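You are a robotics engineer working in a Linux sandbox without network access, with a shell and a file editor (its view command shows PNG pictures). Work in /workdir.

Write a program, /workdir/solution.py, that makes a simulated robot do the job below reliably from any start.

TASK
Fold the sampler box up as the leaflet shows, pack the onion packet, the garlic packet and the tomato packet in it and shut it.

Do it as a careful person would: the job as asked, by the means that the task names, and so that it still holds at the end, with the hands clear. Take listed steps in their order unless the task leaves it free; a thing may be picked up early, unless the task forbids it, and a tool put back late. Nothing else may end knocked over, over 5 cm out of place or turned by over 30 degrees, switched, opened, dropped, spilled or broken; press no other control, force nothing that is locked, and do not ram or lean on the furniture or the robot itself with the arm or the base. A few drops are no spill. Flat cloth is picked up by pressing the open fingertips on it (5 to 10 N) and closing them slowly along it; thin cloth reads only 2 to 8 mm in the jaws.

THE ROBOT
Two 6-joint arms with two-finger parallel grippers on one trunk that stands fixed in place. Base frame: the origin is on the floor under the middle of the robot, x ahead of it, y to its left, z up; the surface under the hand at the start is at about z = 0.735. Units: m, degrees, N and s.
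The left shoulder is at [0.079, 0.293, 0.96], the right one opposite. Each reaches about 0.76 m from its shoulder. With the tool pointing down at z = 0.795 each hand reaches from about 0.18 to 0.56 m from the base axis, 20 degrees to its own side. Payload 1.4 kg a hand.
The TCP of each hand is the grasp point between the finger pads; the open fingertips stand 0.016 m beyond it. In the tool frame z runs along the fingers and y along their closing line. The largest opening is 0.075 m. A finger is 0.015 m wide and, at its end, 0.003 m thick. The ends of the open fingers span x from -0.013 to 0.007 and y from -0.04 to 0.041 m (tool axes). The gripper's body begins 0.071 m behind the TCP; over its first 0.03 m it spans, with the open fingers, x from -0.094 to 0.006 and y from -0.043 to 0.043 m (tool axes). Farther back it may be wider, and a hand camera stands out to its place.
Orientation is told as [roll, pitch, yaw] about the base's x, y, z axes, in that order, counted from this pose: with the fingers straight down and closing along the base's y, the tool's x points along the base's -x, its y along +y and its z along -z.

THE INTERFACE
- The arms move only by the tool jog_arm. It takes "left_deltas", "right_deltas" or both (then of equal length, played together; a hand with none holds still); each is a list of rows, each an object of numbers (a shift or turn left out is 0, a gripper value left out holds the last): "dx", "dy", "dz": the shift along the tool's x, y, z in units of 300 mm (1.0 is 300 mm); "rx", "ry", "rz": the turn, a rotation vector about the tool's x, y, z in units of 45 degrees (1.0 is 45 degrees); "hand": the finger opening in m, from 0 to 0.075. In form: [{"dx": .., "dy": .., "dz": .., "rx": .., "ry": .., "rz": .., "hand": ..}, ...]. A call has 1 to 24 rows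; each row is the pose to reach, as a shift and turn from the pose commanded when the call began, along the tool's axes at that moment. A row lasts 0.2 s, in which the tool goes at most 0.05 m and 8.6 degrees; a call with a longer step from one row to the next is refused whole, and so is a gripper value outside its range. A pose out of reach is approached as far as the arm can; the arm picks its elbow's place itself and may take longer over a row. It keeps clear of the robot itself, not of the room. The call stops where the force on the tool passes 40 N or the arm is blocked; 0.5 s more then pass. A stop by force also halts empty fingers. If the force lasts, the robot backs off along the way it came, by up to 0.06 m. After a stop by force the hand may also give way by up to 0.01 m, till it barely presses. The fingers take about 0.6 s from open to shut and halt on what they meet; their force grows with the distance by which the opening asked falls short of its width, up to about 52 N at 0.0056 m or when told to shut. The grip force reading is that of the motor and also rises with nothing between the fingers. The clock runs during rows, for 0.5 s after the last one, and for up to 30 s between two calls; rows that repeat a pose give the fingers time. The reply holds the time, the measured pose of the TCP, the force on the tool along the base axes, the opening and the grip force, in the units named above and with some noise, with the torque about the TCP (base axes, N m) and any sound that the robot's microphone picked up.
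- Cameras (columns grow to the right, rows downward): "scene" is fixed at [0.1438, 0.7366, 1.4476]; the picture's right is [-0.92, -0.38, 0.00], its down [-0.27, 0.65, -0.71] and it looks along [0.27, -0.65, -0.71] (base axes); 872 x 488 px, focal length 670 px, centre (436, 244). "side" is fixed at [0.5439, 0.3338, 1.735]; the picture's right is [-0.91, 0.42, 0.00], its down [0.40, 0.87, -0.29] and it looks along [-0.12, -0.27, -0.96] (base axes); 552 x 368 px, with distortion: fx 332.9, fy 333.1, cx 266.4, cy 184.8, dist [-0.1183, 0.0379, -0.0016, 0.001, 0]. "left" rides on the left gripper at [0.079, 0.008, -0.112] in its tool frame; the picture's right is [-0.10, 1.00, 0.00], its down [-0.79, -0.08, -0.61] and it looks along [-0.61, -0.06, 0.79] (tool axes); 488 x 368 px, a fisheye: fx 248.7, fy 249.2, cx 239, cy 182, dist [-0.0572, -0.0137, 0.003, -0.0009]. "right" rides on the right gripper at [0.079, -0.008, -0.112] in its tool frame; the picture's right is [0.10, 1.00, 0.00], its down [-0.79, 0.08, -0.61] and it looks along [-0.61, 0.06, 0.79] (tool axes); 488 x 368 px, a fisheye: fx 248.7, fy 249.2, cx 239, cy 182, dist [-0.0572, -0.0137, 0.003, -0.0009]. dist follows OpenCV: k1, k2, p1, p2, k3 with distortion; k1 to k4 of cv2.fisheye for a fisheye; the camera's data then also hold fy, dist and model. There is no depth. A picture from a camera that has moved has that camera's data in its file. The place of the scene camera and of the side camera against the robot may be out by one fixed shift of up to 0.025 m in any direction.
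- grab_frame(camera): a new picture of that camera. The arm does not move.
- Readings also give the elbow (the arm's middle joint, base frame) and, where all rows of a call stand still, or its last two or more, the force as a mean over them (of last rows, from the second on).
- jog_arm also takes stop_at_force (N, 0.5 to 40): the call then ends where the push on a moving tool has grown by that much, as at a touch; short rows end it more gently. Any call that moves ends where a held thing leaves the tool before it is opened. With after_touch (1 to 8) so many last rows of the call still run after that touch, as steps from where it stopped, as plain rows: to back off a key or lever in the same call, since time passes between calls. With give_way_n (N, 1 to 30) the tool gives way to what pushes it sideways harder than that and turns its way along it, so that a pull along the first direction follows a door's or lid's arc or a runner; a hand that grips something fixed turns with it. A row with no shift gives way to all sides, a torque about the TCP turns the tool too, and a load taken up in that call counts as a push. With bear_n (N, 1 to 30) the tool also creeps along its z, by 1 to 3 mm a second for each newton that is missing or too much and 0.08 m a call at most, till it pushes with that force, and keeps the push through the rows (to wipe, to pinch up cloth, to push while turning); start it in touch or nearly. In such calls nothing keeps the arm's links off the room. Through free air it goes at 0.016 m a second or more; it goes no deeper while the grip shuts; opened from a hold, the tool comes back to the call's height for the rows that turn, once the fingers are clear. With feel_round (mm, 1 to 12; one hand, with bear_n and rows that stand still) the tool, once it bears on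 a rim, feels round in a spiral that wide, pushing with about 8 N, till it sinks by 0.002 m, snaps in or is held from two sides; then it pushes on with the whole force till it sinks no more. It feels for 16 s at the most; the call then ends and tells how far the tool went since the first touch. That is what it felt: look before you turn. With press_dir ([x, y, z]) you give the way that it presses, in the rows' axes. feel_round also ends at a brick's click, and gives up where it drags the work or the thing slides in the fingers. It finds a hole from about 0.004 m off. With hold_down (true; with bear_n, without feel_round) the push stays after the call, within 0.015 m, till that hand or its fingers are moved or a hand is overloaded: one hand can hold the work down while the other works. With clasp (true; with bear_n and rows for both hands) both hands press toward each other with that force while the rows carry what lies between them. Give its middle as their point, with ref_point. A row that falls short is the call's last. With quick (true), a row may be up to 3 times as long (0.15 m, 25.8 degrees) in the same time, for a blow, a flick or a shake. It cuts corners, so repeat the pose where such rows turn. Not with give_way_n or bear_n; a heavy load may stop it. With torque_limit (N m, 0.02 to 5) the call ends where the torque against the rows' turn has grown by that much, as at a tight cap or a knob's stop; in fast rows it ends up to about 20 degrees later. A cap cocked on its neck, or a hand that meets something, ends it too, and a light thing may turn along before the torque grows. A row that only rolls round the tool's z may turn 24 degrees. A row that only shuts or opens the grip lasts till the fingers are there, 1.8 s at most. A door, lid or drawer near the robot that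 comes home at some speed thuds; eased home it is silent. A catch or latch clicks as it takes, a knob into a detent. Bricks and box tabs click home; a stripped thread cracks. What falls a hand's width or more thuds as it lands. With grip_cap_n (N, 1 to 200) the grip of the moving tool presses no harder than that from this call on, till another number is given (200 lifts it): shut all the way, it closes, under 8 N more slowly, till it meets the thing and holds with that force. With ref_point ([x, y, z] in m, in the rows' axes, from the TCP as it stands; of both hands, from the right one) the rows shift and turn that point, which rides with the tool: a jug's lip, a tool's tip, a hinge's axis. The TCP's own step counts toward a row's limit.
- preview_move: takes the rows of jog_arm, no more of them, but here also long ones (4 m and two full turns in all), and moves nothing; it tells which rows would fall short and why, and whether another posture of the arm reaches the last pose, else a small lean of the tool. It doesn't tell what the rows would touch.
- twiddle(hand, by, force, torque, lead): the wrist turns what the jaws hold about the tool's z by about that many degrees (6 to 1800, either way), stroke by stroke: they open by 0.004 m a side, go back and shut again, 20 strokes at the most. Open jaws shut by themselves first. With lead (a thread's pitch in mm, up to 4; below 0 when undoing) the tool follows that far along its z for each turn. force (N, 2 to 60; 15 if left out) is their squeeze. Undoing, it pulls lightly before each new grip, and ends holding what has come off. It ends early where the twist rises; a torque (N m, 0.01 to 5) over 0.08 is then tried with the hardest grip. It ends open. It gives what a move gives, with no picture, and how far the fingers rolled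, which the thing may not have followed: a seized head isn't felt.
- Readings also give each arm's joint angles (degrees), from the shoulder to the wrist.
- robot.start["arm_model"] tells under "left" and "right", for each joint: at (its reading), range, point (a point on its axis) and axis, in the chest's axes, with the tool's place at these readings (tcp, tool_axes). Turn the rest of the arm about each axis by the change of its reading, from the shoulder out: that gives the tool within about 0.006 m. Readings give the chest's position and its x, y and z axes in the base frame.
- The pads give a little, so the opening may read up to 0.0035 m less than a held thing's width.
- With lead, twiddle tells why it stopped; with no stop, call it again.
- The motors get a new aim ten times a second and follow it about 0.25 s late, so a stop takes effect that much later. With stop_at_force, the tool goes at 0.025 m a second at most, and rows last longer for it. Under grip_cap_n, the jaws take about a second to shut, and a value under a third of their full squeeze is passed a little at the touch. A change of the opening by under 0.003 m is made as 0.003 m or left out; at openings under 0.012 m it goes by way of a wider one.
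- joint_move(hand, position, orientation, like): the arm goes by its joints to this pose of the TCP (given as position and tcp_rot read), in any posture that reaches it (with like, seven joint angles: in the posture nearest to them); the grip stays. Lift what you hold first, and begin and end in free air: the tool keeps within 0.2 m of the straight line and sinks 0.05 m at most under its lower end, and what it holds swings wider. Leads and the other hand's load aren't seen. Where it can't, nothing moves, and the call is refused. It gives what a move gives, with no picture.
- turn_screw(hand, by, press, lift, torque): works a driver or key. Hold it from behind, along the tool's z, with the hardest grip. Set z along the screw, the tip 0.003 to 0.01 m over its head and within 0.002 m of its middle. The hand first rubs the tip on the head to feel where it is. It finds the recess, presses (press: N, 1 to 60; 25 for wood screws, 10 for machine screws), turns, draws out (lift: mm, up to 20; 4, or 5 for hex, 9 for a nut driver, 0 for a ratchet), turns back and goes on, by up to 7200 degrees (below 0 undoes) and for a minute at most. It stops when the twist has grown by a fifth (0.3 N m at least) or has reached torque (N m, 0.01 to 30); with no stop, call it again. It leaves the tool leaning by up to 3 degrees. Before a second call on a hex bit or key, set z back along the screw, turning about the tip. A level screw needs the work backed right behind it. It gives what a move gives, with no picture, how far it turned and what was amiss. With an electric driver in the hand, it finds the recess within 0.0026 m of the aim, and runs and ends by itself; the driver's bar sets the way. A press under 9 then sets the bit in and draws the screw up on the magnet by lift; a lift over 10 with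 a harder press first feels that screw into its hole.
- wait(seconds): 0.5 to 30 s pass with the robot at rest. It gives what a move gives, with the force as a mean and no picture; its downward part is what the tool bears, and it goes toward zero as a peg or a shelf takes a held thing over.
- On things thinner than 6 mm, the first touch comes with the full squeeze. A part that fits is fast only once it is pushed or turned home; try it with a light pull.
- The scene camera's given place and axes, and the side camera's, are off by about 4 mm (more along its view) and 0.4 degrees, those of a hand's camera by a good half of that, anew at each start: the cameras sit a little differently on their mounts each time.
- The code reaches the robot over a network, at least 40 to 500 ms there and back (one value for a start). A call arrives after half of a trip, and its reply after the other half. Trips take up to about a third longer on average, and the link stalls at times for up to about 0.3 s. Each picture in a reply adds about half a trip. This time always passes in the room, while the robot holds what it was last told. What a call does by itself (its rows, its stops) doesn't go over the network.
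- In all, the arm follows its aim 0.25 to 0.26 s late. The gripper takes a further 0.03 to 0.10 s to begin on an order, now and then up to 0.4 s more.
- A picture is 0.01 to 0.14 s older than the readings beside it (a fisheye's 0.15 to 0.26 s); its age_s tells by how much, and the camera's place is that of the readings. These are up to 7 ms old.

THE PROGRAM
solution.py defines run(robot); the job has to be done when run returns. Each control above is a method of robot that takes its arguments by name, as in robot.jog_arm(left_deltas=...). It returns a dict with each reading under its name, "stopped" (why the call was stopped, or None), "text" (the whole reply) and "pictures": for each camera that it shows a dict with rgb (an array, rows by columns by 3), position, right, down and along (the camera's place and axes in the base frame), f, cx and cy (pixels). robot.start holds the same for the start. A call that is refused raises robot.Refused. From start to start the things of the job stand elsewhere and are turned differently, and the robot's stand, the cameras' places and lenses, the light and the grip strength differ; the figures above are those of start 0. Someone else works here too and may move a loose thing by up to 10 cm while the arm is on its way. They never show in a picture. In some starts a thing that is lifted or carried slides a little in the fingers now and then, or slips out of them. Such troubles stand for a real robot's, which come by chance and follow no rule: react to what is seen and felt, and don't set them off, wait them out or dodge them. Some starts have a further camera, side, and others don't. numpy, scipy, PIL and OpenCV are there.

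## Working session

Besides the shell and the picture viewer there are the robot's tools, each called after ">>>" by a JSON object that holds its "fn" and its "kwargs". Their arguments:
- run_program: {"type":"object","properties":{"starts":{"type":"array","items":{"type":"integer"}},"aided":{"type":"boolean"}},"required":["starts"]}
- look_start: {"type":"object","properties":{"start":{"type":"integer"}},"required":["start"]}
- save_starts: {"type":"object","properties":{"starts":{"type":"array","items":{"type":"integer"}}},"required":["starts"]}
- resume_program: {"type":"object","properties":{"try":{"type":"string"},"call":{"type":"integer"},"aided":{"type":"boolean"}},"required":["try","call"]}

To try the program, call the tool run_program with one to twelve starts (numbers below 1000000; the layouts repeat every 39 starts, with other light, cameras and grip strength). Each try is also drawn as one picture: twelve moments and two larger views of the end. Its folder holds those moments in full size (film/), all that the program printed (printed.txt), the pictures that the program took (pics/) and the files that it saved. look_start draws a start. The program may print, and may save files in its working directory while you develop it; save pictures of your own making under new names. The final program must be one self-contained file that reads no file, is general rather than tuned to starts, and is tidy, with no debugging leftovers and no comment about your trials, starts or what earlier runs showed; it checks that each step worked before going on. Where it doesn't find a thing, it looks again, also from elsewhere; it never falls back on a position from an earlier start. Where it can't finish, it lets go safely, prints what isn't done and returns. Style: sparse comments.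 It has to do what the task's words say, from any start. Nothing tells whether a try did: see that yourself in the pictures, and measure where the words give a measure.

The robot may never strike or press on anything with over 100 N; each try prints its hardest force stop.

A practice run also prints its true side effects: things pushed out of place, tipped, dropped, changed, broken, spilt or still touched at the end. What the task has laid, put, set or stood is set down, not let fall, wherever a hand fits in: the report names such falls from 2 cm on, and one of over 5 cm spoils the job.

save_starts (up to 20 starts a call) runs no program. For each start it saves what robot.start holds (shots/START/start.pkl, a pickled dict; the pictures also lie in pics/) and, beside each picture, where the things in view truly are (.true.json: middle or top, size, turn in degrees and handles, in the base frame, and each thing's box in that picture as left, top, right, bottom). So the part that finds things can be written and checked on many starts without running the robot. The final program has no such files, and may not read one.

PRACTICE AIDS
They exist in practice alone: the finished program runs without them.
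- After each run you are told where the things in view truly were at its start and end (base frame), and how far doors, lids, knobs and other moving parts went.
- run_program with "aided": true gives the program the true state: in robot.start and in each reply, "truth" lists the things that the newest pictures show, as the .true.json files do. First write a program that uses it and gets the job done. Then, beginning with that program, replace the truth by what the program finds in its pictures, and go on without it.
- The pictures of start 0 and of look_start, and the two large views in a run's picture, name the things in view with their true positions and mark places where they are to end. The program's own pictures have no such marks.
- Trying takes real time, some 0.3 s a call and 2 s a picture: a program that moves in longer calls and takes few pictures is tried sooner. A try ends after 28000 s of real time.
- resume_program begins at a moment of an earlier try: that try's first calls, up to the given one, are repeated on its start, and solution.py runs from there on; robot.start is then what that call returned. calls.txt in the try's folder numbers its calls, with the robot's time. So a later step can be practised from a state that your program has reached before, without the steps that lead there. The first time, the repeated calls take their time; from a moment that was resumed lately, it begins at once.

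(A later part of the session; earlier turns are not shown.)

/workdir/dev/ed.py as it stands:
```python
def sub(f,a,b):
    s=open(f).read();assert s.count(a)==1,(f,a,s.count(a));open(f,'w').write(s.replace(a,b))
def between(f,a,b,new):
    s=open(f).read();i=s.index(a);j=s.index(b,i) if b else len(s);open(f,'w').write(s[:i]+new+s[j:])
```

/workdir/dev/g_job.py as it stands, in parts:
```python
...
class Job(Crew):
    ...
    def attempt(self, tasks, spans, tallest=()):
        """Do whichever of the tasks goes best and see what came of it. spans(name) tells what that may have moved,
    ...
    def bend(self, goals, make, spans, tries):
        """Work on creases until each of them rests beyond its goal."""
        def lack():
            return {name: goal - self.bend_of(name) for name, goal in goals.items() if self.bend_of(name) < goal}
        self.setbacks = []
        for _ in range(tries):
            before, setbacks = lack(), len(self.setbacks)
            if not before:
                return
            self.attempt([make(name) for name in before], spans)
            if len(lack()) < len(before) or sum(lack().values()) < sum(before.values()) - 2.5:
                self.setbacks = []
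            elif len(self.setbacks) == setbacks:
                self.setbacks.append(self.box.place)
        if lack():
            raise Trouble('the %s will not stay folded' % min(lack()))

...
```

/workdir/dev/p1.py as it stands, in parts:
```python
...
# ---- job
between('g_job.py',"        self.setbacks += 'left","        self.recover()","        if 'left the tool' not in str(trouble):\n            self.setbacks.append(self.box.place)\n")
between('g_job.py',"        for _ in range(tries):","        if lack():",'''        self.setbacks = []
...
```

```bash
cd /workdir/dev && cat d_moves.py
```

```text
# ---------------------------------------------------------------- strokes
# A stroke is a list of Legs. It is laid out for a box at the origin, and begins and ends in free air.

class Leg(list):
    """Ways that are run in one go. `rest`: seconds to stay after them; `finds`: the range in which the opening must
    then lie; `unless(rig, arm)`: whether to leave them out; `firm`: press harder, by up to that many newtons, or
    softer, until the hand is where it should be."""

    def __init__(self, ways, rest=0, finds=None, unless=None, firm=0, **options):
        super().__init__(ways)
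        self.rest, self.finds, self.unless, self.firm, self.options = rest, finds, unless, firm, options


def leaning(frame, yaw, out=0, side=0):
    """Tool axes for fingers that point down a frame's z, with the hand leaning toward its y and its x."""
    turn = np.radians(yaw)
    return frame[:3, :3] @ axes([-np.tan(np.radians(side)), -np.tan(np.radians(out)), -1], [np.cos(turn), np.sin(turn), 0])


def tipped(R, point, local=TIP):
    return pose(R, point - R @ local)


def standing(R, point, jaw=0.0):
    """Tool pose with the fingertips over a point and the lowest of them at its height."""
    T = tipped(R, point)
    return shifted(T, EZ * (point[2] - carry(T, skin(jaw))[..., 2].min(-1))[..., None])


def touching(R, point, direction, jaw=0.0, finger=0):
    """Tool pose at which a fingertip, or both, coming along a direction meet a point."""
    tips = skin(jaw, finger)[skin(jaw, finger)[:, 2] > 0.01] @ R.T
    weights = np.exp((tips @ direction - (tips @ direction).max()) / 0.0005)
    return pose(R, point - weights @ tips / weights.sum())


def fingertip(jaw, finger):
    return TIP + EY * finger * jaw / 2


class Nip:
    """One fingertip stands on the card behind a crease while the other finger draws the panel up toward it."""

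    def __init__(self, box, name, R, spot, stand):
        self.box, self.name, self.R, self.stand = box, name, R, stand
        self.C = box.crease(name)
        self.finger, self.foot = -int(np.sign(R[:, 1] @ self.C[:3, 1])), carry(self.C, [spot, -stand, HALF])

    def way(self, jaw, lean, angle, down, inward=0, lift=0, **more):
        jaw = round(min(jaw, 0.075), 4)
        tip = fingertip(jaw, self.finger)
        T = tipped(rot(self.C[:3, 0], lean) @ self.R, self.foot, tip)
        T[2, 3] += self.foot[2] - carry(T, skin(jaw, self.finger))[:, 2].min()
        force = -down * EZ - inward * self.C[:3, 1]
        return Way(T, jaw, force, self.box.bent({self.name: angle}), tip, torque=self.C[:3, 0] * lift * jaw, **more)

    def stroke(self, lean, lift, legs):
        angle, last, tip = self.box.angles[self.name], legs[-1][-1], fingertip(0.075, self.finger)
        touch = self.way(0.075, lean, angle, 3, 0, 0.4 * lift, speed=0.015)
        opened = Way(tipped(last.T[:3, :3], carry(last.T, last.at), tip), 0.075, -6 * EZ, last.box, tip)
        return [Leg([touch.free(0.014 * EZ)], speed=0.1), Leg([touch, self.way(0.075, lean, angle, 14, 0, 1.5 * lift)], speed=0.08), *legs,
                Leg([opened, touch.but(torque=0, speed=None), touch.free(0.014 * EZ)], speed=0.1, turn=50, squeeze=200)]


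def break_crease(box, name, R, spot):
    """A lying panel is caught by its edge, and rises as the hand leans over."""
    depth, long = PANELS[name].depth, name in ('lid flap', 'inner wall')
    nip, ways = Nip(box, name, R, spot, 0.066 - depth), []
    catch = [nip.way(0.066, -2.6, 0, 14, 2, -5, order=0.057), nip.way(0.066, -2.6, 0, 22, 5, -4, order=0.054)]
    for angle, share in ((5, 0.6), (15, 1), (25, 0.8), (35, 0.3), (43, 0.1)):
        x, z = nip.stand + depth * np.cos(np.radians(angle)), depth * np.sin(np.radians(angle)) - 2 * HALF
        ways.append(nip.way(np.hypot(x, z), np.degrees(np.arctan2(z, x)), angle, 21 - angle / 12, 5, share * (7 if long else 4.5), order=0.054))
    return nip.stroke(-2.3, -3.3, [Leg(catch, squeeze=15 if long else 12, closing=0.015), Leg(ways, turn=18)])


def fold_over(box, name, R, spot, top, lean=0.66):
    """The pad gets behind a raised panel, and the closing jaws lay it over unless its edge would jam on the pad."""
    depth, rest, long = PANELS[name].depth, np.radians(box.angles[name]), name in ('lid flap', 'inner wall')
    first = np.interp(box.angles[name], [35, 80], [-0.04, 0.25])
    stand = min(0.05, (0.069 - depth * np.cos(rest - first)) / np.cos(first))
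    last = np.arcsin(min(lean, 0.62 * depth / stand))
    nip, grasp, ways = Nip(box, name, R, spot, stand), depth * np.sin(rest - first) - stand * np.sin(first), []
    for lean in np.linspace(first, last, 5):
        across = np.arcsin(min(0.9, (grasp + stand * np.sin(lean)) / depth))
        jaw = stand * np.cos(lean) + depth * np.cos(across)
        ways.append(nip.way(jaw, np.degrees(lean), np.degrees(lean + across), 18, 2.5, 1, order=jaw - 0.006))
    legs = [Leg(ways, speed=0.05, turn=20, squeeze=11 if long else 8, closing=0.03)]
    if across > 0.93:
        angle = np.radians(top)
        jaw = (HALF + stand * np.sin(angle) + 0.0035 * np.cos(angle)) / np.sin(angle - last) - 0.001
        final = nip.way(jaw, np.degrees(last), top, 17, 2.5) if stand > 0.8 * depth else ways[-1].but(order=jaw)
        legs.append(Leg([final], rest=3, squeeze=16 if long else 12, closing=0.03))
    return nip.stroke(np.degrees(first), -1.0 * (first < 0), legs)


def nips(stroke, box, name, *more):
    C = box.crease(name)
    return [((side / 40) ** 2 + abs(spot) * 3, stroke(box, name, leaning(C, yaw, 0, side), spot, *more))
            for yaw in (0, 180) for side in (0, -12, 12, -24, 24) for spot in ((0,) if 'wing' in name else (0, -0.025, 0.025))]


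def grasp(box, name, point, tilt, flip):
    """Tool pose that has a panel between the pads at a point of the blank, the fingers tilted off the panel's way down."""
    panel = PANELS[name]
    down = -(PANELS[panel.parent] if 'ear' in name else panel).out
    along = rot(EZ, tilt) @ down
    return box.frames[name] @ pose(axes(along, flip * np.cross(EZ, along)), mm(*point, 0))


def leading(ways, jaws, squeeze, back=(), **options):
    """Take a panel at the first Way, lead it through the others and then through `back`, and let go."""
    def gripping(ways):
        return [way.but(jaw=0.003, order=0) for way in ways]

    def above(way, distance):
        return way.free(distance * unit(EZ - way.T[:3, 1] * way.T[2, 1]))
    first, last = ways[0].free().but(jaw=jaws[0]), [*ways, *back][-1].free().but(jaw=jaws[1])
    return [Leg([above(first, 0.04)], speed=0.1), Leg([first]), Leg(gripping([first]), 1, (0.001, 0.014), squeeze=squeeze),
            Leg(gripping(ways[1:]), 1 if back else 0, **options), *([Leg(gripping(back))] if back else []),
            Leg([last, last, above(last, 0.035)], speed=0.1, squeeze=200)]


def twist_ear(box, name, radius, tilts, flip, top):
    side, s, f = PANELS[name].parent, np.sign(PANELS[name].hinge[0]), PANELS[name].out[1]
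    ways, states = [], np.linspace((87, box.angles[name], tilts[0]), (87, top, tilts[1]), 9)
    states[0, 0] = max(box.angles[side], 76)
    for lean, angle, tilt in states:
        bent = box.bent({side: lean, name: angle})
        ways.append(Way(grasp(bent, name, (s * 129, f * (65.7 + radius)), s * f * tilt, flip), box=bent))
    ways[0].box = box
    return leading(ways, (0.036, 0.022), 15, [w for w in ways[::-1] if w.box.angles[name] > 0.6 * top - 5])


def push_ear(box, name, R, top):
    """Closed fingers lead an ear round its crease, and back again until it is at rest."""
    side, s, f = PANELS[name].parent, np.sign(PANELS[name].hinge[0]), PANELS[name].out[1]
    finger = (skin(0) - TIP) @ R.T
    finger = finger[finger[:, 2] < 0.024]
    middle = finger[finger[:, 2] > 0.018].mean(0) * [1, 1, 0]

    def way(angle, off=0.0):
        bent = box.bent({side: np.interp(angle, [0, 60, 120], [max(box.angles[side], 80), 88, 87]), name: angle})
        F = bent.frames[name]
        point, n = carry(F, mm(s * 130, f * 101, -1.5)), unit(-F[:3, 2] * [1, 1, 0])
        point[2] = TABLE + 0.024
        return Way(tipped(R, point - middle + n * (off - ((finger - middle) @ n).min())), box=bent)
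    rest = box.angles[name]
    start, end = way(rest, 0.012), way(0.6 * top - 5, 0.008)
    return [Leg([start.free(0.035 * EZ)], speed=0.1), Leg([start]), Leg([way(a) for a in np.linspace(rest, top, 9)], 1, speed=0.05),
            Leg([way(a) for a in np.linspace(top, 0.6 * top - 5, 4)[1:-1]] + [end, end.free(0.035 * EZ)], speed=0.08)]


def lift_front(box, spot, tilt, flip, upright):
    """The raised inner wall is gripped and carried along until the front wall stands."""
    def way(front, slope, push):
        bent = box.bent({'front wall': front, 'wall top': slope - front, 'inner wall': 0})
        T, F = grasp(bent, 'inner wall', (spot, -155), tilt, flip), bent.frames['front wall']
        return Way(T, force=F[:3, 2] * push, box=bent, at=carry(inv(T) @ F, mm(spot, -116, 0)))
    start = box.angles['front wall']
    ways = [way(front, np.interp(front, [start, start + 20], [max(box.slope('inner wall'), 70), upright]), 5 * (front > start))
            for front in np.linspace(start, 90, 8)]
    return leading(ways, (0.05, 0.035), 25, [way(50, upright - 15, 0)], speed=0.05)


def hanging(box):
    return box.slope('inner wall') - box.angles['front wall'] > 80


def roll_front(box, spot, side, yaw):
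    """One finger pushes the inner wall up, over and down; then the jaws close on both walls and draw the tabs down.
    Where the inner wall already hangs over, the other finger first pushes the front wall up, and in the end the hand
    tips along the wall until its heel presses on the wall's top."""
    C = box.crease('front wall')
    finger, heel = -int(np.sign(leaning(C, yaw)[:, 1] @ C[:3, 1])), -np.sign(leaning(C, yaw)[0, 0])
    spot -= 42 * heel * hanging(box)

    def way(front, top, inner, radius, lean, jaw=None, inward=0, down=0, off=0, **more):
        bent = box.bent({'front wall': front, 'wall top': top, 'inner wall': inner})
        point = carry(bent.frames['inner wall'], mm(spot, -123 - radius, -1.5 - off))
        jaw = round(point[1] + 0.0705, 4) if jaw is None else jaw
        R, tip = rot(C[:3, 0], -lean) @ leaning(C, yaw, 0, side), fingertip(jaw, finger)
        return Way(tipped(R, point, tip), jaw, inward * EY - down * EZ, bent, tip, **more)

    def shove(front, lean, jaw=0.075):
        bent = box.bent({'front wall': front})
        R, tip = rot(C[:3, 0], -lean) @ leaning(C, yaw, 0, side), fingertip(jaw, -finger)
        return Way(tipped(R, carry(bent.frames['front wall'], mm(spot, -106, -2.5)), tip), jaw, 4 * EY, bent, tip)

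    def heeled(z, force, order, tilt=31):
        T = tipped(rot(EY, heel * tilt) @ leaning(C, yaw), mm(heel * 77, -65.5, z + 11) + TABLE * EZ, HEEL)
        return Way(T, 0.01, -force * EZ, box.bent(dict.fromkeys(NAMES, 0)), HEEL, order=order)

    def closed(rig, arm):
        return 0.004 < arm.opening < 0.012

    def clicked(rig, arm):
        return rig.clicks
    front, top, wide = box.angles['front wall'], box.slope('inner wall') - box.angles['front wall'], 0 if hanging(box) else 0.012
    over = [way(89, 92, 10, 32, 5, 0.048 + wide, 1, 6), way(89, 95, 22, 32, 3, 0.045 + wide, 0, 6), way(89, 95, 36, 32, 0, 0.045 + wide, -2, 6)]
    down = [way(89, 96, 52, 32, 0, 0.04 + wide / 2, -4, 5), way(89, 96, 60, 33, 0, 0.035, -4, 5)]
    high, middle, low = (way(90, 90, 90, radius, 0, order=0) for radius in (32, 37, 42))
    lower = [leg for w in (middle, low) for leg in (Leg([w.but(force=-13 * EZ), w], unless=closed, squeeze=7), Leg([w], 1, unless=closed, squeeze=200))]
    clear, drawn = way(90, 90, 90, 33, 0, 0.03, off=10), low.but(force=-23 * EZ)
    if hanging(box):
        start, lean = shove(front, 30).free(-0.018 * EY), np.interp(top, [80, 120], [36, 22])
        up = [shove(front, 30), shove(max(front, 70), 30), shove(89, lean), shove(89, lean, 0.055)]
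        over = [w for w in over if w.box.slope('inner wall') > top + 98] or over[-1:]
        end = [Leg([high], 0, (0.004, 0.014)), Leg([high.but(order=0.009), heeled(63, 2, 0.009, 27), heeled(57, 3, 0.009)], turn=20),
               *(Leg([heeled(57, 3, 0)] * 5 + [heeled(57, 3, order)] * 4 + [heeled(55, force, order)], 1, unless=clicked, speed=0.03)
                 for order, force in ((0.0097, 22), (0.0092, 27), (0.0095, 27))), Leg([heeled(57, 0, 0.0095)])]
        clear = heeled(57, 0, None).but(jaw=0.026)
    else:
        start = way(front, top, 0, 22, 26, 0.05, off=24)
        up = [way(front, top, 0, 22, 26, 0.05), way(max(front + 4, 62), top + 8, 2, 22, 22, 0.05, 1), way(80, max(top + 12, 50), 5, 24, 16, 0.05, 1.5, 1),
              way(88, max(top + 14, 62), 6, 28, 10, 0.055, 1.5, 3), way(89, max(top + 16, 75), 9, 32, 7, 0.06, 1.5, 4)]
        end = [Leg([drawn], 1, (0.004, 0.014), squeeze=11), Leg([low, low.but(order=0.009), high.but(order=0.009)], unless=clicked, squeeze=200),
               Leg([high], 1, unless=clicked), Leg([drawn], 1, unless=clicked, squeeze=13), Leg([low])]
    return [Leg([start.free(0.04 * EZ)], speed=0.1), Leg([start]), Leg(up, speed=0.04), Leg(over, firm=4, speed=0.04),
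            Leg(down, firm=4, speed=0.04), Leg([way(90, 96, 60, 33, 0, None, -1, 1, order=0)], 1, speed=0.03, squeeze=14, closing=0.03),
            Leg([high], 0.5, speed=0.03, squeeze=28), Leg([high] * 4, 1, squeeze=200), *lower, *end,
            Leg([clear, clear, clear.free(0.045 * EZ)], speed=0.1, squeeze=200)]


def press(box, R, point, force, seconds=0.5, above=0.015):
    way = Way(standing(R, point + TABLE * EZ), box=box)
    return [Leg([way.free(above * EZ)], speed=0.1), Leg([way.but(force=-3 * EZ, speed=0.015)]), Leg([way.but(force=-force * EZ)], seconds),
            Leg([way, way.free((above + 0.005) * EZ)])]


def lift_lid(box, name, top, tilts, flip):
    """The lid is lifted by a wing, and the back wall with it."""
    s, ways = np.sign(PANELS[name].hinge[0]), []
    for angle, tilt in np.linspace((box.angles['back wall'], tilts[0]), (top, tilts[1]), 10):
        bent = box.bent({'back wall': angle})
        ways.append(Way(grasp(bent, name, (s * 120, 193), s * tilt, flip), force=2 * bent.frames['lid'][:3, 2], box=bent))
    return leading(ways, (0.04, 0.035), 15, [w.free() for w in ways[::-1] if w.box.angles['back wall'] > 0.55 * top - 9])


def behind_lid(box, R, spot, back, lid, push=0.0, off=0.0, jaw=0.0, **more):
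    """The foremost finger bears on the lid from behind: on its far edge, and farther down its face as it leans over."""
    bent, finger = box.bent({'back wall': back, 'lid': lid}), -int(np.sign(R[1, 1])) if jaw else 0
    F, P, tip = bent.frames['lid'], skin(jaw, finger) @ R.T, fingertip(jaw, finger)
    if back + lid > 80:
        point = carry(F, mm(spot, np.interp(back + lid, [105, 145] if lid < 40 else [100, 128], [209, 175]), -1.5) - off * EZ)
        return Way(touching(R, point, F[:3, 2], jaw, finger), jaw, push * F[:3, 2], bent, tip, **more)
    edge = carry(F, mm(spot, 244, -1.5))
    T = tipped(R, edge, tip)
    T[1:3, 3] = edge[1] + off - P[P[:, 2] < P[:, 2].min() + 0.035, 1].min(), max(edge[2] - 0.035, TABLE + 0.01) - P[:, 2].min()
    return Way(T, jaw, -push * EY, bent, tip, **more)


def push_back(box, R, spot):
    """Closed fingers push the lid on until the back wall stands."""
    back, lid = box.angles['back wall'], box.angles['lid']
    start, end = behind_lid(box, R, spot, back, lid, off=0.036), behind_lid(box, R, spot, 42, 5, off=0.025)
    return [Leg([start.free(0.045 * EZ)], speed=0.1), Leg([start]),
            Leg([behind_lid(box, R, spot, b, l, 2) for b, l in np.linspace((back, lid), (90, 16), 8)], 1.5, speed=0.05),
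            Leg([behind_lid(box, R, spot, b, 8) for b in (80, 66, 52)] + [end, end.free(0.045 * EZ)])]


def drag(box, R, point, shifts):
    """The card follows a pressing fingertip by about four fifths of its way."""
    first = Way(standing(R, point + TABLE * EZ), box=box)
    ways = [Way(shifted(first.T, d / 0.8), 0, 4 * unit(shifts[-1]) - 13 * EZ, Box(shifted(box.T, d), box.angles)) for d in shifts[1:]]
    return [Leg([first.free(0.015 * EZ)], speed=0.1), Leg([first.but(force=-3 * EZ, speed=0.015), first.but(force=-13 * EZ)]),
            Leg(ways, speed=0.05), Leg([ways[-1].free(), ways[-1].free(0.02 * EZ)])]


def taking(yaw, tilt, skew=0, side=0):
    """Tool pose on a packet, in axes at the middle of its underside with x across it."""
    return standing(rot(EZ, skew) @ rot(EY, side) @ rot(EX, tilt) @ leaning(np.eye(4), yaw), mm(0, 0, 3 - abs(side) / 4), 0.052)


def lay_packet(box, grip, yaw, slot, stacked):
    """The outer packets go down on the floor; the middle one as far as the fingers can follow it between them."""
    def way(x, z):
        return Way(pose(rot(EY, -slot / 7) @ rot(EZ, yaw), mm(x, 8, 3 + z) + TABLE * EZ) @ grip, 0.052, box=box, order=0)
    entry, depth = 0.85 * slot, 19 if stacked else 3 if abs(slot) > 30 else 9
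    loose = way(slot, depth + 2).but(jaw=0.056, order=None)
    return [Leg([way(entry, 58)], speed=0.08), Leg([way(entry, 25)]), Leg([way(slot, max(14, depth)), way(slot, depth)], speed=0.03),
            Leg([loose, loose, loose.free(mm(-slot / 12, 0, 48))], speed=0.04)]


def shut_lid(box, spot, side, yaw, rise):
    """One hand, `rise` mm higher than reckoned, lays the lid over, its other finger behind the back wall, and presses it down.
    The second hand backs the box at first; then it bears on the flap and leads it in behind the front wall.
    A lid that has lost its spring would not follow the finger back up, so its flap is turned in where it stands."""
    back, lid, flap = (box.angles[name] for name in ('back wall', 'lid', 'lid flap'))
    leans, limp = [20, 36, 42, 36, 24] if lid < 30 else [45, 58, 49, 34, 24], back > 72 and lid > 45
    wall, half, bear = (back + 1, min(lid + 2, 66), 0) if limp else (88, 64, 2.5)

    def way(back, lid, push, aid=None, jaw=0.075, off=0.0):
        R = leaning(np.eye(4), yaw, np.interp(back + lid, [100, 130, 140, 160, 180], leans), side)
        way = behind_lid(box.bent({'lid flap': 95} if lid > 65 else {}), R, spot, back, lid, push, off, jaw, aid=aid)
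        return way.but(T=shifted(way.T, mm(0, 0, rise)), force=way.force - (0.85 * aid[2][1] * EY if aid else 0))

    def at(y, z):
        return mm(0, y, z) + TABLE * EZ, EY, np.zeros(3)

    def wall_at(lid):
        return np.interp(lid, [half, 80], [wall, 88])

    def on_flap(lid, flap, push, off=0.0):
        F = box.bent({'back wall': wall_at(lid), 'lid': lid, 'lid flap': flap}).frames['lid flap']
        return carry(F, mm(0, 271, -1.5 - off)), F[:3, 2], push * F[:3, 2]

    def holding(*aids):
        return [way(wall, half, bear, aid, 0.066) for aid in aids]
    if lid < 30:
        over = [way(b, l, 1.5) for b, l in np.linspace((back, lid), (88, max(lid, 2)), 4)] + [way(88, l, 2.5) for l in (12, 24, 36, 50) if l > lid]
        held = way(88, 64, 3)
    elif limp:
        over, held = [way(wall, half, 0, off=0.005)], way(wall, half, 0, jaw=0.066)
    else:
        over = [way(b, l, 1.5) for b, l in np.linspace((back, lid), (max(back, 69), 59), 3)]
        over += [way(b, 58, 0, jaw=0.066).but(force=-5 * EY) for b in (74, 82, 90) if b > back]
        held = way(88, 64, 3, jaw=0.066)
    start, away = way(back, lid, 0, off=0.024 if lid < 30 else 0.016), at(-100, 72)
    sinking = [way(wall_at(l), l, bear + push, on_flap(l, turned, 4), jaw)
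               for l, turned, push, jaw in zip(np.linspace(half + 4, 80, 3), (108, 108, 104), (2.5, 3.5, 4.5), (0.066, 0.065, 0.064))]
    last = way(90, 90, 0, away)
    return [Leg([start.free(0.05 * EZ)], speed=0.1), Leg([start]), Leg(over, speed=0.05), Leg([held], firm=3, speed=0.04),
            Leg(holding(at(-104, 50), at(-104, 100), on_flap(half - 1, flap, 0, 8)), speed=0.1),
            Leg(holding(*(on_flap(half + n, *how) for n, how in enumerate(((flap, 0.5), (flap + 12, 2), (92, 3.5), (108, 4))))), firm=5, speed=0.03),
            Leg(sinking, firm=5, speed=0.02),
            Leg([way(88, 82, 7, at(-68, 58), 0.063), way(88, 86, 7, away), way(88, 92, 9, away)], 1, speed=0.03),
            Leg([last.but(T=shifted(last.T, mm(0, y, z))) for y, z in ((0, 0), (14, 12), (48, 36))], speed=0.04)]


def pry_lid(box, R, spot):
    """Closed fingers get under a flap that has stayed outside, and raise the lid by it."""
    def way(y, z, lid):
        return Way(touching(R, mm(spot, y, z) + TABLE * EZ, EY), box=box.bent({'lid': lid, 'lid flap': 55}))
    return [Leg([way(-106, 60, 85)], speed=0.1), Leg([way(-106, 22, 85)]),
            Leg([way(-70, 22, 85), way(-69, 58, 73), way(-58, 90, 62), way(-45, 114, 52)], speed=0.03),
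            Leg([way(-65, 110, 52), way(-95, 110, 52)])]
```

```bash
cd /workdir/dev && cat e_plan.py
```

```text
# ---------------------------------------------------------------- choosing strokes and places

def other(hand):
    return HANDS[1 - HANDS.index(hand)]


HOLD_AXES = [(0.0, leaning(np.eye(4), yaw)) for yaw in range(0, 360, 45)]
HOLD_AXES += [((lean / 75) ** 2, rot(EZ, way) @ leaning(np.eye(4), yaw, lean))
              for lean in (18, 35) for way in range(0, 360, 45) for yaw in range(0, 360, 45)]


class Holds:
    """Poses at which the second hand may pin the card down with a force, or else stand in the way of the box."""

    def __init__(self, poses, costs, down):
        self.poses, self.costs, self.down = np.array(poses), np.array(costs), down
        self.off = 0.012 * (EZ if down else -EY)

    def cleared(self, states):
        flat, hand = [n for n in NAMES if all(abs(b.angles.get(m, 0)) < 4 for b in states for m in lineage(n))], balls(self.poses, 0)
        clear = np.min([off_card(box, hand[..., :3], HAND[:, 3], flat + ([] if self.down else STANDING)) for box in states], 0)
        tips = carry(self.poses, TIP)
        keep = (clear > 0.003) & ((np.min([PANELS[n].outside(tips) for n in flat], 0) < -0.008) | (not self.down))
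        return Holds(self.poses[keep], (self.costs + np.maximum(1 - clear / 0.02, 0) ** 2 / 3)[keep], self.down)

    def beside(self, hold, way):
        """What the second hand does at a Way of the first: it stays, or touches the Way's (point, direction, force)."""
        if way.aid is None:
            return Way(hold, 0, -self.down * EZ - way.force * [0.4, 0.4, 0])
        point, direction, force = way.aid
        return Way(touching(hold[:3, :3], point + EX * carry(hold, TIP)[0], direction), 0, force)


def pins(xs, ys, down):
    R = np.array([R for _, R in HOLD_AXES])
    return Holds(np.concatenate([standing(R, mm(x, y, 3) + TABLE * EZ) for x in xs for y in ys]),
                 [cost for cost, _ in HOLD_AXES] * len(xs) * len(ys), down)


def backstops():
    poses, costs = [], []
    for x, yaw, lean, side in itertools.product((-25, 0, 25), range(0, 360, 45), (6, 14), (-24, -12, 0, 12, 24)):
        R = leaning(np.eye(4), yaw, -lean, side)
        P = carry(touching(R, np.zeros(3), EY), skin(0))
        if P[P[:, 2] < 0.056, 1].max() < 0.009 and P[(P[:, 2] > 0.015) & (P[:, 2] < 0.025), 1].max() > -0.0025:
            poses.append(touching(rot(EX, 10) @ R, mm(x, -72.5, 36) + TABLE * EZ, EY))
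            costs.append((side / 60) ** 2 + abs(x) / 200)
    return Holds(poses, costs, 0)


def crowding(between):
    return np.where(between > 0.009, np.maximum(1 - between / 0.06, 0) ** 2 + 50 * np.maximum(0.02 - between, 0), np.inf)


class Task:
    """Strokes that would each do one step, and the ways in which the other hand may hold the box meanwhile.
    `outward` is a direction that had better not point away from the arm; with `persist` a stroke goes on when the
    card slides between the fingers."""

    def __init__(self, touch, strokes, holds=None, hands=HANDS, outward=(0, 0, 0), persist=False):
        self.name, self.hands, self.outward, self.persist, self.strokes, costs, keys = touch[0], hands, outward, persist, [], [], []
        for cost, legs in strokes:
            ways = [way for leg in legs for way in leg]
            clear = min(hand_off_card(w.box, w.T, w.jaw, touch=touch) for w in ways[1::2])
            if clear > 0.002:
                self.strokes.append(legs)
                costs.append(cost + 0.6 * max(1 - clear / 0.012, 0) ** 2)
                work = [way for leg in legs[2:-1] for way in leg]
                far = max(work, key=lambda w: gap(ways[1].T, w.T)[1] / 300 + gap(ways[1].T, w.T)[0])
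                keys.append([ways[0].free(0.045 * EZ), ways[-1].free(0.035 * EZ), ways[1], work[len(work) // 4],
                             work[len(work) // 2], far, max(work, key=lambda w: np.linalg.norm(w.force))])
        self.costs, self.rated, self.pairs = np.array(costs), {}, {}
        self.T, self.wrench = (np.array([[getattr(w, k) for w in ways] for ways in keys]) for k in ('T', 'wrench'))
        if keys:
            self.jaws = np.array([min(w.jaw + 0.025, keys[0][2].jaw) for w in keys[0]])
            aided = [w for w in ways if w.aid]
            self.aided = aided and [max(aided, key=lambda w: w.aid[0][2]), max(aided, key=lambda w: np.linalg.norm(w.aid[2]))]
            self.holds = holds and holds.cleared([w.box for w in keys[0][2:6]])

    def pair_costs(self, i):
        """What each hold costs beside one stroke, by the distance between the two hands."""
        if i not in self.pairs:
            between = apart(balls(self.holds.poses, 0), balls(self.T[i], self.jaws).reshape(-1, 4))
            self.pairs[i] = self.holds.costs + crowding(between)
        return self.pairs[i]

    def options(self, crew, place, limit=2.5):
        """For the box at a place: (cost, hand, stroke's number, hold) for the best few strokes, cheapest first."""
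        G, found = planar(place), []
        for hand in self.hands if self.strokes else ():
            arm, T = crew.arms[hand], G @ self.T
            near = np.flatnonzero(posture(arm, T)[1].min(1) > 4)
            if not len(near):
                continue
            wrench = (self.wrench[near].reshape(-1, 3) @ G[:3, :3].T).reshape(len(near), -1, 6)
            costs, spheres = exerting(arm, T[near], wrench, self.jaws)
            costs = costs.max(1) + self.costs[near] + crew.table.hindrance(T[near], spheres[:, :, 0], self.jaws)
            radial = (T[near, 2, :3, 3] - arm.points[0]) * [2.5, 2.5, 0]
            costs += np.maximum(radial @ G[:3, :3] @ self.outward, 0) * (radial ** 2).sum(1)
            ranks = [k for k in np.argsort(costs)[:12 if self.persist else 6] if costs[k] < limit]
            helper, holds = crew.arms[other(hand)], self.holds
            if not holds:
                parked = limb(helper, crew.parks[helper.name], 0.075)[1]
                found += [(costs[k], hand, near[k], None) for k in ranks if apart(spheres[k], parked).min() > 0.02]
            elif ranks and len(holds.poses):
                H = G @ holds.poses
                spare = np.minimum(posture(helper, H)[1], posture(helper, shifted(H, 0.06 * EZ))[1])
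                reach = np.where(spare > 4, np.maximum(1 - spare / 25, 0) ** 2, np.inf)
                for k in ranks:
                    rough = reach + self.pair_costs(near[k])
                    few = np.r_[np.argsort(rough)[:12], np.argsort(rough)[12:84:2]]
                    few = few[rough[few] + costs[k] < min([limit] + [f[0] + 0.3 for f in found])]
                    if not len(few):
                        continue
                    effort, pinning = exerting(helper, H[few], np.r_[-1.15 * holds.down * EZ, 0, 0, 0], 0)
                    between = apart(pinning, np.swapaxes(spheres[k], 0, 1).reshape(2, -1, 4)).min(1)
                    between = np.minimum(between, apart(limb(helper, shifted(H[few], 0.06 * EZ), 0)[1], spheres[k, :2, 0].reshape(-1, 4)))
                    for way in self.aided:
                        more, aiding = exerting(helper, G @ [holds.beside(holds.poses[j], way).T for j in few], np.r_[G[:3, :3] @ way.aid[2], 0, 0, 0], 0)
                        effort, between = np.maximum(effort, more), np.minimum(between, apart(aiding[:, 0], spheres[k, :, 0].reshape(-1, 4)))
                    total = costs[k] + effort + holds.costs[few] + crowding(between)
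                    total += crew.table.hindrance(H[few, None], pinning[:, :1], 0)
                    found += [(total[j], hand, near[k], holds.poses[few[j]]) for j in np.argsort(total)[:2] if total[j] < limit]
        return sorted(found, key=lambda f: f[0])

    def cost(self, crew, place):
        key = tuple(np.round(place, 3))
        if key not in self.rated:
            self.rated[key] = min([f[0] for f in self.options(crew, place)], default=9.0)
        return self.rated[key]


class Packing(Task):
    """Laying a packet in the box, which has to stand clear of the hand that fetches it at the pose `take`."""

    def __init__(self, strokes, hand, packet, take):
        super().__init__(['floor', 'left side', 'right side'], strokes, hands=[hand])
        self.take, self.fetching = take, shifted(packet @ take, np.outer([0, 0.04, 0.08], EZ))

    def options(self, crew, place, limit=2.5):
        spheres = limb(crew.arms[self.hands[0]], self.fetching, 0.075)[1]
        clear = arm_off_card(Box.lying(*place, crew.box.angles), self.fetching, 0.075, spheres).min() > 0.015
        return super().options(crew, place, limit) if clear else []


def nip_task(box, name, top):
    box, touch = box.home, [name, PANELS[name].parent]
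    if name == 'inner wall':
        box, touch = box.bent({'wall top': 0, name: box.slope(name) - box.angles['front wall']}), touch + ['front wall']
    if box.angles[name] < 4.5:
        return Task(touch, nips(break_crease, box.bent({name: 0}), name), outward=0.6 * PANELS[name].out)
    milder = nips(fold_over, box, name, 130, 0.42) if 'side' in name and box.angles[name] < 62 else []
    return Task(touch, nips(fold_over, box, name, top) + [(cost + 0.6, legs) for cost, legs in milder], outward=0.25 * PANELS[name].out)


def ear_task(box, name, top):
    rest, radius, strokes = box.angles[name], 1000 * PANELS[name].depth - 11, []
    if rest < 30:
        for end, a, b, flip in itertools.product((148, 125, 90) if 'back' in name else (125, 90), (-10, 20), (-10, 12, 30), (1, -1)):
            cost = (a / 70) ** 2 + (b / 80) ** 2 + abs(a - b) / 200 + max(125 - end, 0) / 60
            strokes.append((cost, twist_ear(box.home, name, radius, (a, b), flip, end)))
    else:
        strokes = [((lean / 45) ** 2, push_ear(box.home, name, rot(EZ, way) @ leaning(np.eye(4), yaw, lean), top))
                   for lean, way in [(0, 0)] + [(18, way) for way in range(0, 360, 90)] for yaw in range(0, 360, 45)]
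    return Task([name], strokes, pins((-60, 0, 60), (-140, -95, -35, 35, 95, 150, 215), 14))


def lift_task(box):
    strokes = [((tilt / 60) ** 2 + abs(spot) / 300 + (100 - upright) / 80, lift_front(box.home, spot, tilt, flip, upright))
               for spot, tilt, flip, upright in itertools.product((-40, 0, 40), (-25, 0, 25), (1, -1), (85, 100))]
    return Task(['inner wall', 'wall top'], strokes, pins((-45, 0, 45), (-15, 12), 20))


def roll_task(box):
    spots, sides, ears = ((0,), range(-24, 25, 8), ['left front ear', 'right front ear']) if hanging(box) else ((-15, 0, 15), (-15, 0, 15), [])
    strokes = [((side / 45) ** 2 + abs(spot) / 300, roll_front(box.home, spot, side, yaw)) for spot in spots for side in sides for yaw in (0, 180)]
    return Task([*FRONT, 'floor', *ears], strokes, pins((-68, -55, -30, 0, 30, 55, 68), (15, 40), 18), persist=True)


def click_task(box, y):
    return Task(FRONT, [((lean / 40) ** 2 + (side / 40) ** 2 + abs(x) / 300, press(box.home, leaning(np.eye(4), yaw, lean, side), mm(x, y, 50), 25))
                        for x, yaw, lean, side in itertools.product((-30, 0, 30), (90, 270), (0, 15, -15), (0, 15, -15))])


def back_task(box):
    holds = pins((-55, -20, 20, 55), (-15, 10, 35), 16)
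    if box.slope('lid') > 12:
        return Task(['lid', 'lid flap'], [((lean / 80) ** 2 + (side / 40) ** 2 + abs(x) / 300, push_back(box.home, leaning(np.eye(4), yaw, lean, side), x))
                                          for x, yaw, lean, side in itertools.product((-30, 0, 30), (0, 180, 225, 270, 315), (18, 32), (0, 15, -15))], holds)
    strokes = [((75 - top) / 100 + (top + b - a) / 400, lift_lid(box.home, side + ' lid wing', top, (a, top + b), flip))
               for top, side, a, b, flip in itertools.product((75, 54), SIDES, (-25, -5, 15), (-45, -30, -15), (1, -1)) if top + b > a]
    return Task(['left lid wing', 'right lid wing'], strokes, holds)


def pack_tasks(crew, packet, slot, stacked):
    """For each good grip on a packet, the task of laying it in the box. A packet taken askew turns to fit the jaws."""
    grips, tasks = [], []
    for (hand, arm), yaw, tilt in itertools.product(crew.arms.items(), (90, 270), (0, 14, -14, 28, -28, 40, -40, 48, -48)):
        skews = np.array(list(itertools.product((0, 12, -12, 24, -24), (0, 8, -8))))
        takes = np.array([taking(yaw, tilt, *skew) for skew in skews])
        T = np.stack([shifted(packet @ takes, z * EZ) for z in (0, 0.08)], 1)
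        costs, spheres = exerting(arm, T, np.zeros(6), 0.075)
        costs = costs.max(1) + (tilt / 50) ** 2 + ((skews / [30, 12]) ** 2).sum(1)
        clear = (spheres[:, 0, 0, 9:19] @ [0, 0, 1, -1]).min(1) > packet[2, 3] + 0.008
        costs[~clear | (crew.table.overhead(spheres[:, 0, 0]) < 0)] = np.inf
        grips.append((costs.min(), hand, yaw, tilt, takes[costs.argmin()]))
    for cost, hand, yaw, tilt, take in sorted(grips, key=lambda grip: grip[0]):
        if cost < 4 and sum(task.hands == [hand] for task in tasks) < 4:
            strokes = [(min(cost, 1) / 2, lay_packet(crew.box.home, taking(yaw, tilt), turn, slot, stacked)) for turn in (0, 180)]
            task = Packing(strokes, hand, packet, take)
            tasks += [task] if task.strokes else []
    return tasks


def shut_task(box, rise):
    strokes = [((side / 40) ** 2 + abs(x) / 300, shut_lid(box.home, x, side, yaw, rise))
               for x, yaw, side in itertools.product((-25, 0, 25), (0, 180), (0, 14, -14, 28, -28))]
    return Task(['lid', 'lid flap', 'back wall'], strokes, backstops(), persist=True)


def settle_task(box, seconds):
    strokes = [(cost + abs(x) / 300, press(box.home.bent({'lid': 95}), R, mm(x, -42, 44), 6, seconds, 0.035))
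               for x in (-30, 0, 30) for cost, R in HOLD_AXES[:72:3]]
    return Task(['lid', 'lid flap'], strokes)


def pry_task(box):
    strokes = [(((lean - 32) / 20) ** 2 + (side / 40) ** 2 + abs(x) / 300, pry_lid(box.home, leaning(np.eye(4), yaw, -lean, side), x))
               for x, yaw, lean, side in itertools.product((-50, 0, 50), range(0, 181, 45), (22, 32), (0, 14, -14, 28, -28))]
    return Task(['lid flap', 'lid', *FRONT], strokes)


def handles(box):
    return [side for side in SIDES if box.angles[side + ' side'] > 55]


def slide_task(box, route):
    """Lead the box along a row of places by a raised side; until there is one, drag it under a fingertip."""
    G, strokes = inv(planar(box.place)), []
    for side in handles(box):
        name = side + ' side'
        boxes = [Box(G @ Box.lying(*place).T, {**box.angles, name: 86}) for place in route]
        height = 139 if box.angles['back wall'] > 28 else 129  # over any packets
        for y, tilt, flip in itertools.product((-25, 0, 25), (-25, 0, 25), (1, -1)):
            ways = [Way(grasp(b, name, (SIDES[side] * height, y), tilt, flip), box=b) for b in boxes]
            strokes.append(((tilt / 70) ** 2 + abs(y) / 300, leading(ways, (0.044, 0.04), 25, speed=0.05, turn=20)))
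    if strokes:
        return Task(['left side', 'right side'], strokes)
    shifts = (route - route[0])[::2] * [1, 1, 0] @ G[:3, :3].T
    strokes = [(cost + np.hypot(x, y) / 300, drag(box.home, R, mm(x, y, 3), shifts))
               for x, y in ((0, 0), (-60, 0), (60, 0), (0, -95), (0, 95), (0, 170)) for cost, R in HOLD_AXES[:72:3]]
    return Task(['floor', 'front wall', 'back wall', 'lid'], strokes)


COARSE = np.mgrid[0.31:0.54:0.035, -0.1:0.37:0.045, -180:180:18].reshape(3, -1).T, 0.022
FINE = np.mgrid[0.29:0.56:0.02, -0.1:0.42:0.025, -180:180:9].reshape(3, -1).T, 0.015
SHIFTS = np.mgrid[-0.12:0.13:0.03, -0.15:0.16:0.03, 0:1].reshape(3, -1).T


def shift_to(place, targets):
    step = targets - place
    step[..., 2] = wrap(step[..., 2])
    return step


def route_to(table, box, target):
    """Places along which the box gets to a target without meeting anything, or None."""
    share, step = np.linspace(0, 1, 33)[:, None], shift_to(box.place, target)
    bows = np.array([(x, y, turn * step[2]) for x in (0, -0.035, 0.035, -0.07, -0.105) for y in (0, -0.04, 0.04, 0.09, 0.14) for turn in (0, -0.2, 0.2)])
    routes = box.place + share * step + np.sin(np.pi * share) * bows[:, None]
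    room = table.clearance(box, routes)
    wanted = np.minimum(0.035, np.minimum(room[0, 0] + 0.1 * share[:, 0], room[0, -1] + 0.1 * share[::-1, 0]))
    lack = np.maximum(wanted - room, 0).max(1)
    best = (lack * 12 + np.hypot(bows[:, 0], bows[:, 1]) + 0.01 * (bows[:, 2] != 0)).argmin()
    return routes[best, ::4] if lack[best] < 0.014 else None


def stations(crew, tasks, limit, grid, margin):
    """Other places for the box at which one of the tasks costs less than the limit, the best for all of them first."""
    places = grid if handles(crew.box) else crew.box.place + SHIFTS
    places = places[crew.table.clearance(crew.box, places) > margin]
    step = shift_to(crew.box.place, places)
    effort, found = np.hypot(step[:, 0], step[:, 1]) + (step[:, 2] / 130) ** 2, []
    for i in np.argsort(effort):
        while found and found[0][0] - 0.45 * len(tasks) < effort[i]:
            yield places[heapq.heappop(found)[1]]
        if 0.015 < effort[i] < 4 * (limit - 0.5):
            costs = np.array([task.cost(crew, places[i]) for task in tasks])
            best = costs.argmin()
            if costs[best] < limit:
                nearby = [tasks[best].cost(crew, places[i] + [0.008 * x, 0.008 * y, x * y]) for x, y in ((1, 0), (-1, 1), (-1, -1))]
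                costs[best] = max(costs[best], min(max(nearby), costs[best] + 0.6) - 0.15)
            costs += crew.ill_luck(places[i]) / 4
            if costs.min() < limit:
                heapq.heappush(found, (effort[i] + np.minimum(costs, 1.4).sum() + max(costs.min() - 0.7, 0) * 2, i))
    yield from (places[i] for _, i in sorted(found))
```

```bash
cd /workdir/dev && python3 - <<'E'
from ed import sub
sub('g_job.py', """        self.setbacks = []
        for _ in range(tries):
            before, setbacks = lack(), len(self.setbacks)
            if not before:
                return
            self.attempt([make(name) for name in before], spans)
            if len(lack()) < len(before) or sum(lack().values()) < sum(before.values()) - 2.5:
                self.setbacks = []
""", """        self.setbacks, best = [], lack()
        for _ in range(tries):
            if not lack():
                return
            setbacks = len(self.setbacks)
            self.attempt([make(name) for name in lack()], spans)
            if len(lack()) < len(best) or sum(lack().values()) < sum(best.values()) - 2.5:
                self.setbacks, best = [], lack()
""")
E
sed -n 28,44p g_job.py; cat y5.py; cat mk.sh; head -c 600 st.py; ls runs ../runs 2>/dev/null | tail -20
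```

```text
    def bend(self, goals, make, spans, tries):
        """Work on creases until each of them rests beyond its goal."""
        def lack():
            return {name: goal - self.bend_of(name) for name, goal in goals.items() if self.bend_of(name) < goal}
        self.setbacks, best = [], lack()
        for _ in range(tries):
            if not lack():
                return
            setbacks = len(self.setbacks)
            self.attempt([make(name) for name in lack()], spans)
            if len(lack()) < len(best) or sum(lack().values()) < sum(best.values()) - 2.5:
                self.setbacks, best = [], lack()
            elif len(self.setbacks) == setbacks:
                self.setbacks.append(self.box.place)
        if lack():
            raise Trouble('the %s will not stay folded' % min(lack()))

def main(robot):
    GIVEN.update({**dict.fromkeys(EARS,68.),'left side':79.,'right side':80.});DEFAULT[0]=0.;crew=resume2(robot);VERBOSE[0]=1
    crew.rig.clicks=0
    crew.measure({'wall top':(-5,112)})
    crew.packets={n:tpacket(n) for n in PACKETS if n+' packet' in TRUTH}
    print(crew.table.clearance(crew.box,crew.box.place))
    crew.bend({'inner wall': 55}, lambda name: nip_task(crew.box, name, 138), lambda name: crew.upward('wall top'), 6);chain(crew,3,4)
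#!/bin/bash
cd /workdir/dev; cat [a-g]_*.py devlib.py "$@" > ../solution.py; python3 -m py_compile ../solution.py && rm -rf ../__pycache__
STATES={'111_start400004': {'left': ([0.033130899078268786, -0.04370620740875636, 0.03929330748464519, -0.037830241744195844, 0.006136305051163689, 0.033861854406272936], [[0.999995967988519, 0.0009900865319952476, -0.0026615287644513887, -0.001631769642171113], [-0.0009869389827409018, 0.9999988124461013, 0.0011836628875058599, 0.0009045724691251356], [0.0026626975324258793, -0.0011810313484721647, 0.9999957575944033, -0.00041759250947326354], [0.0, 0.0, 0.0, 1.0]]), 'right': ([-0.025749754073485422, 0.031558876316248166, -0.01579401588392424, 0.07436903842016304, 0.027710968733271703, -0.062111_start400001
111_start400004
111_start400007
111_start400010
111_start400013
111_start400016
111_start400019
111_start400022
111_start400025
111_start400028
111_start400031
111_start400034
113_start400004
114_start400004
115_start400004
116_start400004
117_start400004
118_start400004
119_start400031
120_start400031
```

```bash
cd /workdir/dev && sed -i 's/crew.upward(.wall top.), 6)/crew.upward("wall top"), 10)/' y5.py && ./mk.sh y5.py st.py
```

```text
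(no output)
```

>>> {"fn": "resume_program", "kwargs": {"try": "111_start400031", "call": 511, "aided": true}}

```text
start 400031: the program ran to its end; ended at 1100 s after 291 calls; force stops 0; side effects: none; picture: runs/121_start400031/film.png
truly, at the start (base frame, m): sampler box middle [0.352, 0.176, 0.736], turned -35.0 degrees; onion packet middle [0.312, -0.074, 0.751], turned -98.0 degrees; sampler box inside top [0.353, 0.177, 0.738], turned -35.0 degrees; garlic packet middle [0.304, -0.162, 0.751], turned -95.0 degrees; tomato packet middle [0.297, -0.249, 0.751], turned -92.0 degrees; sampler box front wall middle [0.298, 0.1, 0.736], turned to -0.0 degrees (shut 90.0, open 0.0); packet tray middle [0.304, -0.162, 0.74], turned 175.0 degrees; sampler box wall top middle [0.283, 0.078, 0.736], turned to -0.0 degrees (shut 90.0, open 0.0); sampler box inner wall middle [0.267, 0.057, 0.736], turned to 0.0 degrees (shut 90.0, open 0.0); sampler box left front ear middle [0.199, 0.168, 0.736], turned to -0.0 degrees (shut 90.0, open 0.0); sampler box left side middle [0.254, 0.245, 0.736], turned to 0.0 degrees (shut 90.0, open 0.0); sampler box right front ear middle [0.395, 0.029, 0.736], turned to -0.0 degrees (shut 90.0, open 0.0); sampler box right side middle [0.45, 0.107, 0.736], turned to 0.0 degrees (shut 90.0, open 0.0); sampler box back wall middle [0.405, 0.252, 0.736], turned to -0.0 degrees (shut 90.0, open 0.0); sampler box left back ear middle [0.307, 0.32, 0.736], turned to 0.0 degrees (shut 90.0, open 0.0); sampler box right back ear middle [0.503, 0.182, 0.736], turned to 0.0 degrees (shut 90.0, open 0.0)
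truly, at the end (base frame, m): sampler box middle [0.387, 0.289, 0.737], turned -165.0 degrees; onion packet middle [0.31, -0.084, 0.751], turned -97.0 degrees; sampler box inside top [0.387, 0.287, 0.738], turned -165.0 degrees; garlic packet middle [0.304, -0.171, 0.751], turned -94.0 degrees; tomato packet middle [0.297, -0.259, 0.751], turned -91.0 degrees; sampler box right front ear middle [0.295, 0.347, 0.763], turned to 62.0 degrees (shut 90.0, open 0.0); sampler box right back ear middle [0.333, 0.202, 0.763], turned to 80.1 degrees (shut 90.0, open 0.0); sampler box right side middle [0.29, 0.263, 0.76], turned to 81.9 degrees (shut 90.0, open 0.0); sampler box inner wall middle [0.35, 0.429, 0.743], turned to 1.8 degrees (shut 90.0, open 0.0); sampler box wall top middle [0.356, 0.404, 0.737], turned to 11.8 degrees (shut 90.0, open 0.0); sampler box front wall middle [0.363, 0.378, 0.737], turned to -0.0 degrees (shut 90.0, open 0.0); sampler box left front ear middle [0.437, 0.385, 0.762], turned to 59.6 degrees (shut 90.0, open 0.0); sampler box right lid wing middle [0.327, 0.084, 0.737], turned to 0.3 degrees (shut 90.0, open 0.0); sampler box left side middle [0.482, 0.314, 0.76], turned to 84.7 degrees (shut 90.0, open 0.0); sampler box back wall middle [0.41, 0.199, 0.737], turned to -0.0 degrees (shut 90.0, open 0.0); sampler box lid middle [0.432, 0.114, 0.736], turned to 0.0 degrees (shut 90.0, open 0.0)
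truly, parts that move: sampler box front wall turns from 90 (shut) to 0 (open) degrees: -0 at the start, -3.8 to 0.1 on the way, -0 at the end; sampler box wall top turns from 90 (shut) to 0 (open) degrees: -0 at the start, -0 to 45.7 on the way, 11.8 at the end; sampler box inner wall turns from 90 (shut) to 0 (open) degrees: 0 at the start, -2 to 15.8 on the way, 1.8 at the end; sampler box left front ear turns from 90 (shut) to 0 (open) degrees: -0 at the start, -0 to 64 on the way, 59.6 at the end; sampler box left side turns from 90 (shut) to 0 (open) degrees: 0 at the start, 0 to 85.7 on the way, 84.7 at the end; sampler box right front ear turns from 90 (shut) to 0 (open) degrees: -0 at the start, -0 to 67.4 on the way, 62 at the end; sampler box right side turns from 90 (shut) to 0 (open) degrees: 0 at the start, 0 to 83.9 on the way, 81.9 at the end; sampler box back wall turns from 90 (shut) to 0 (open) degrees: -0 at the start, -0.1 to 0.4 on the way, -0 at the end
```

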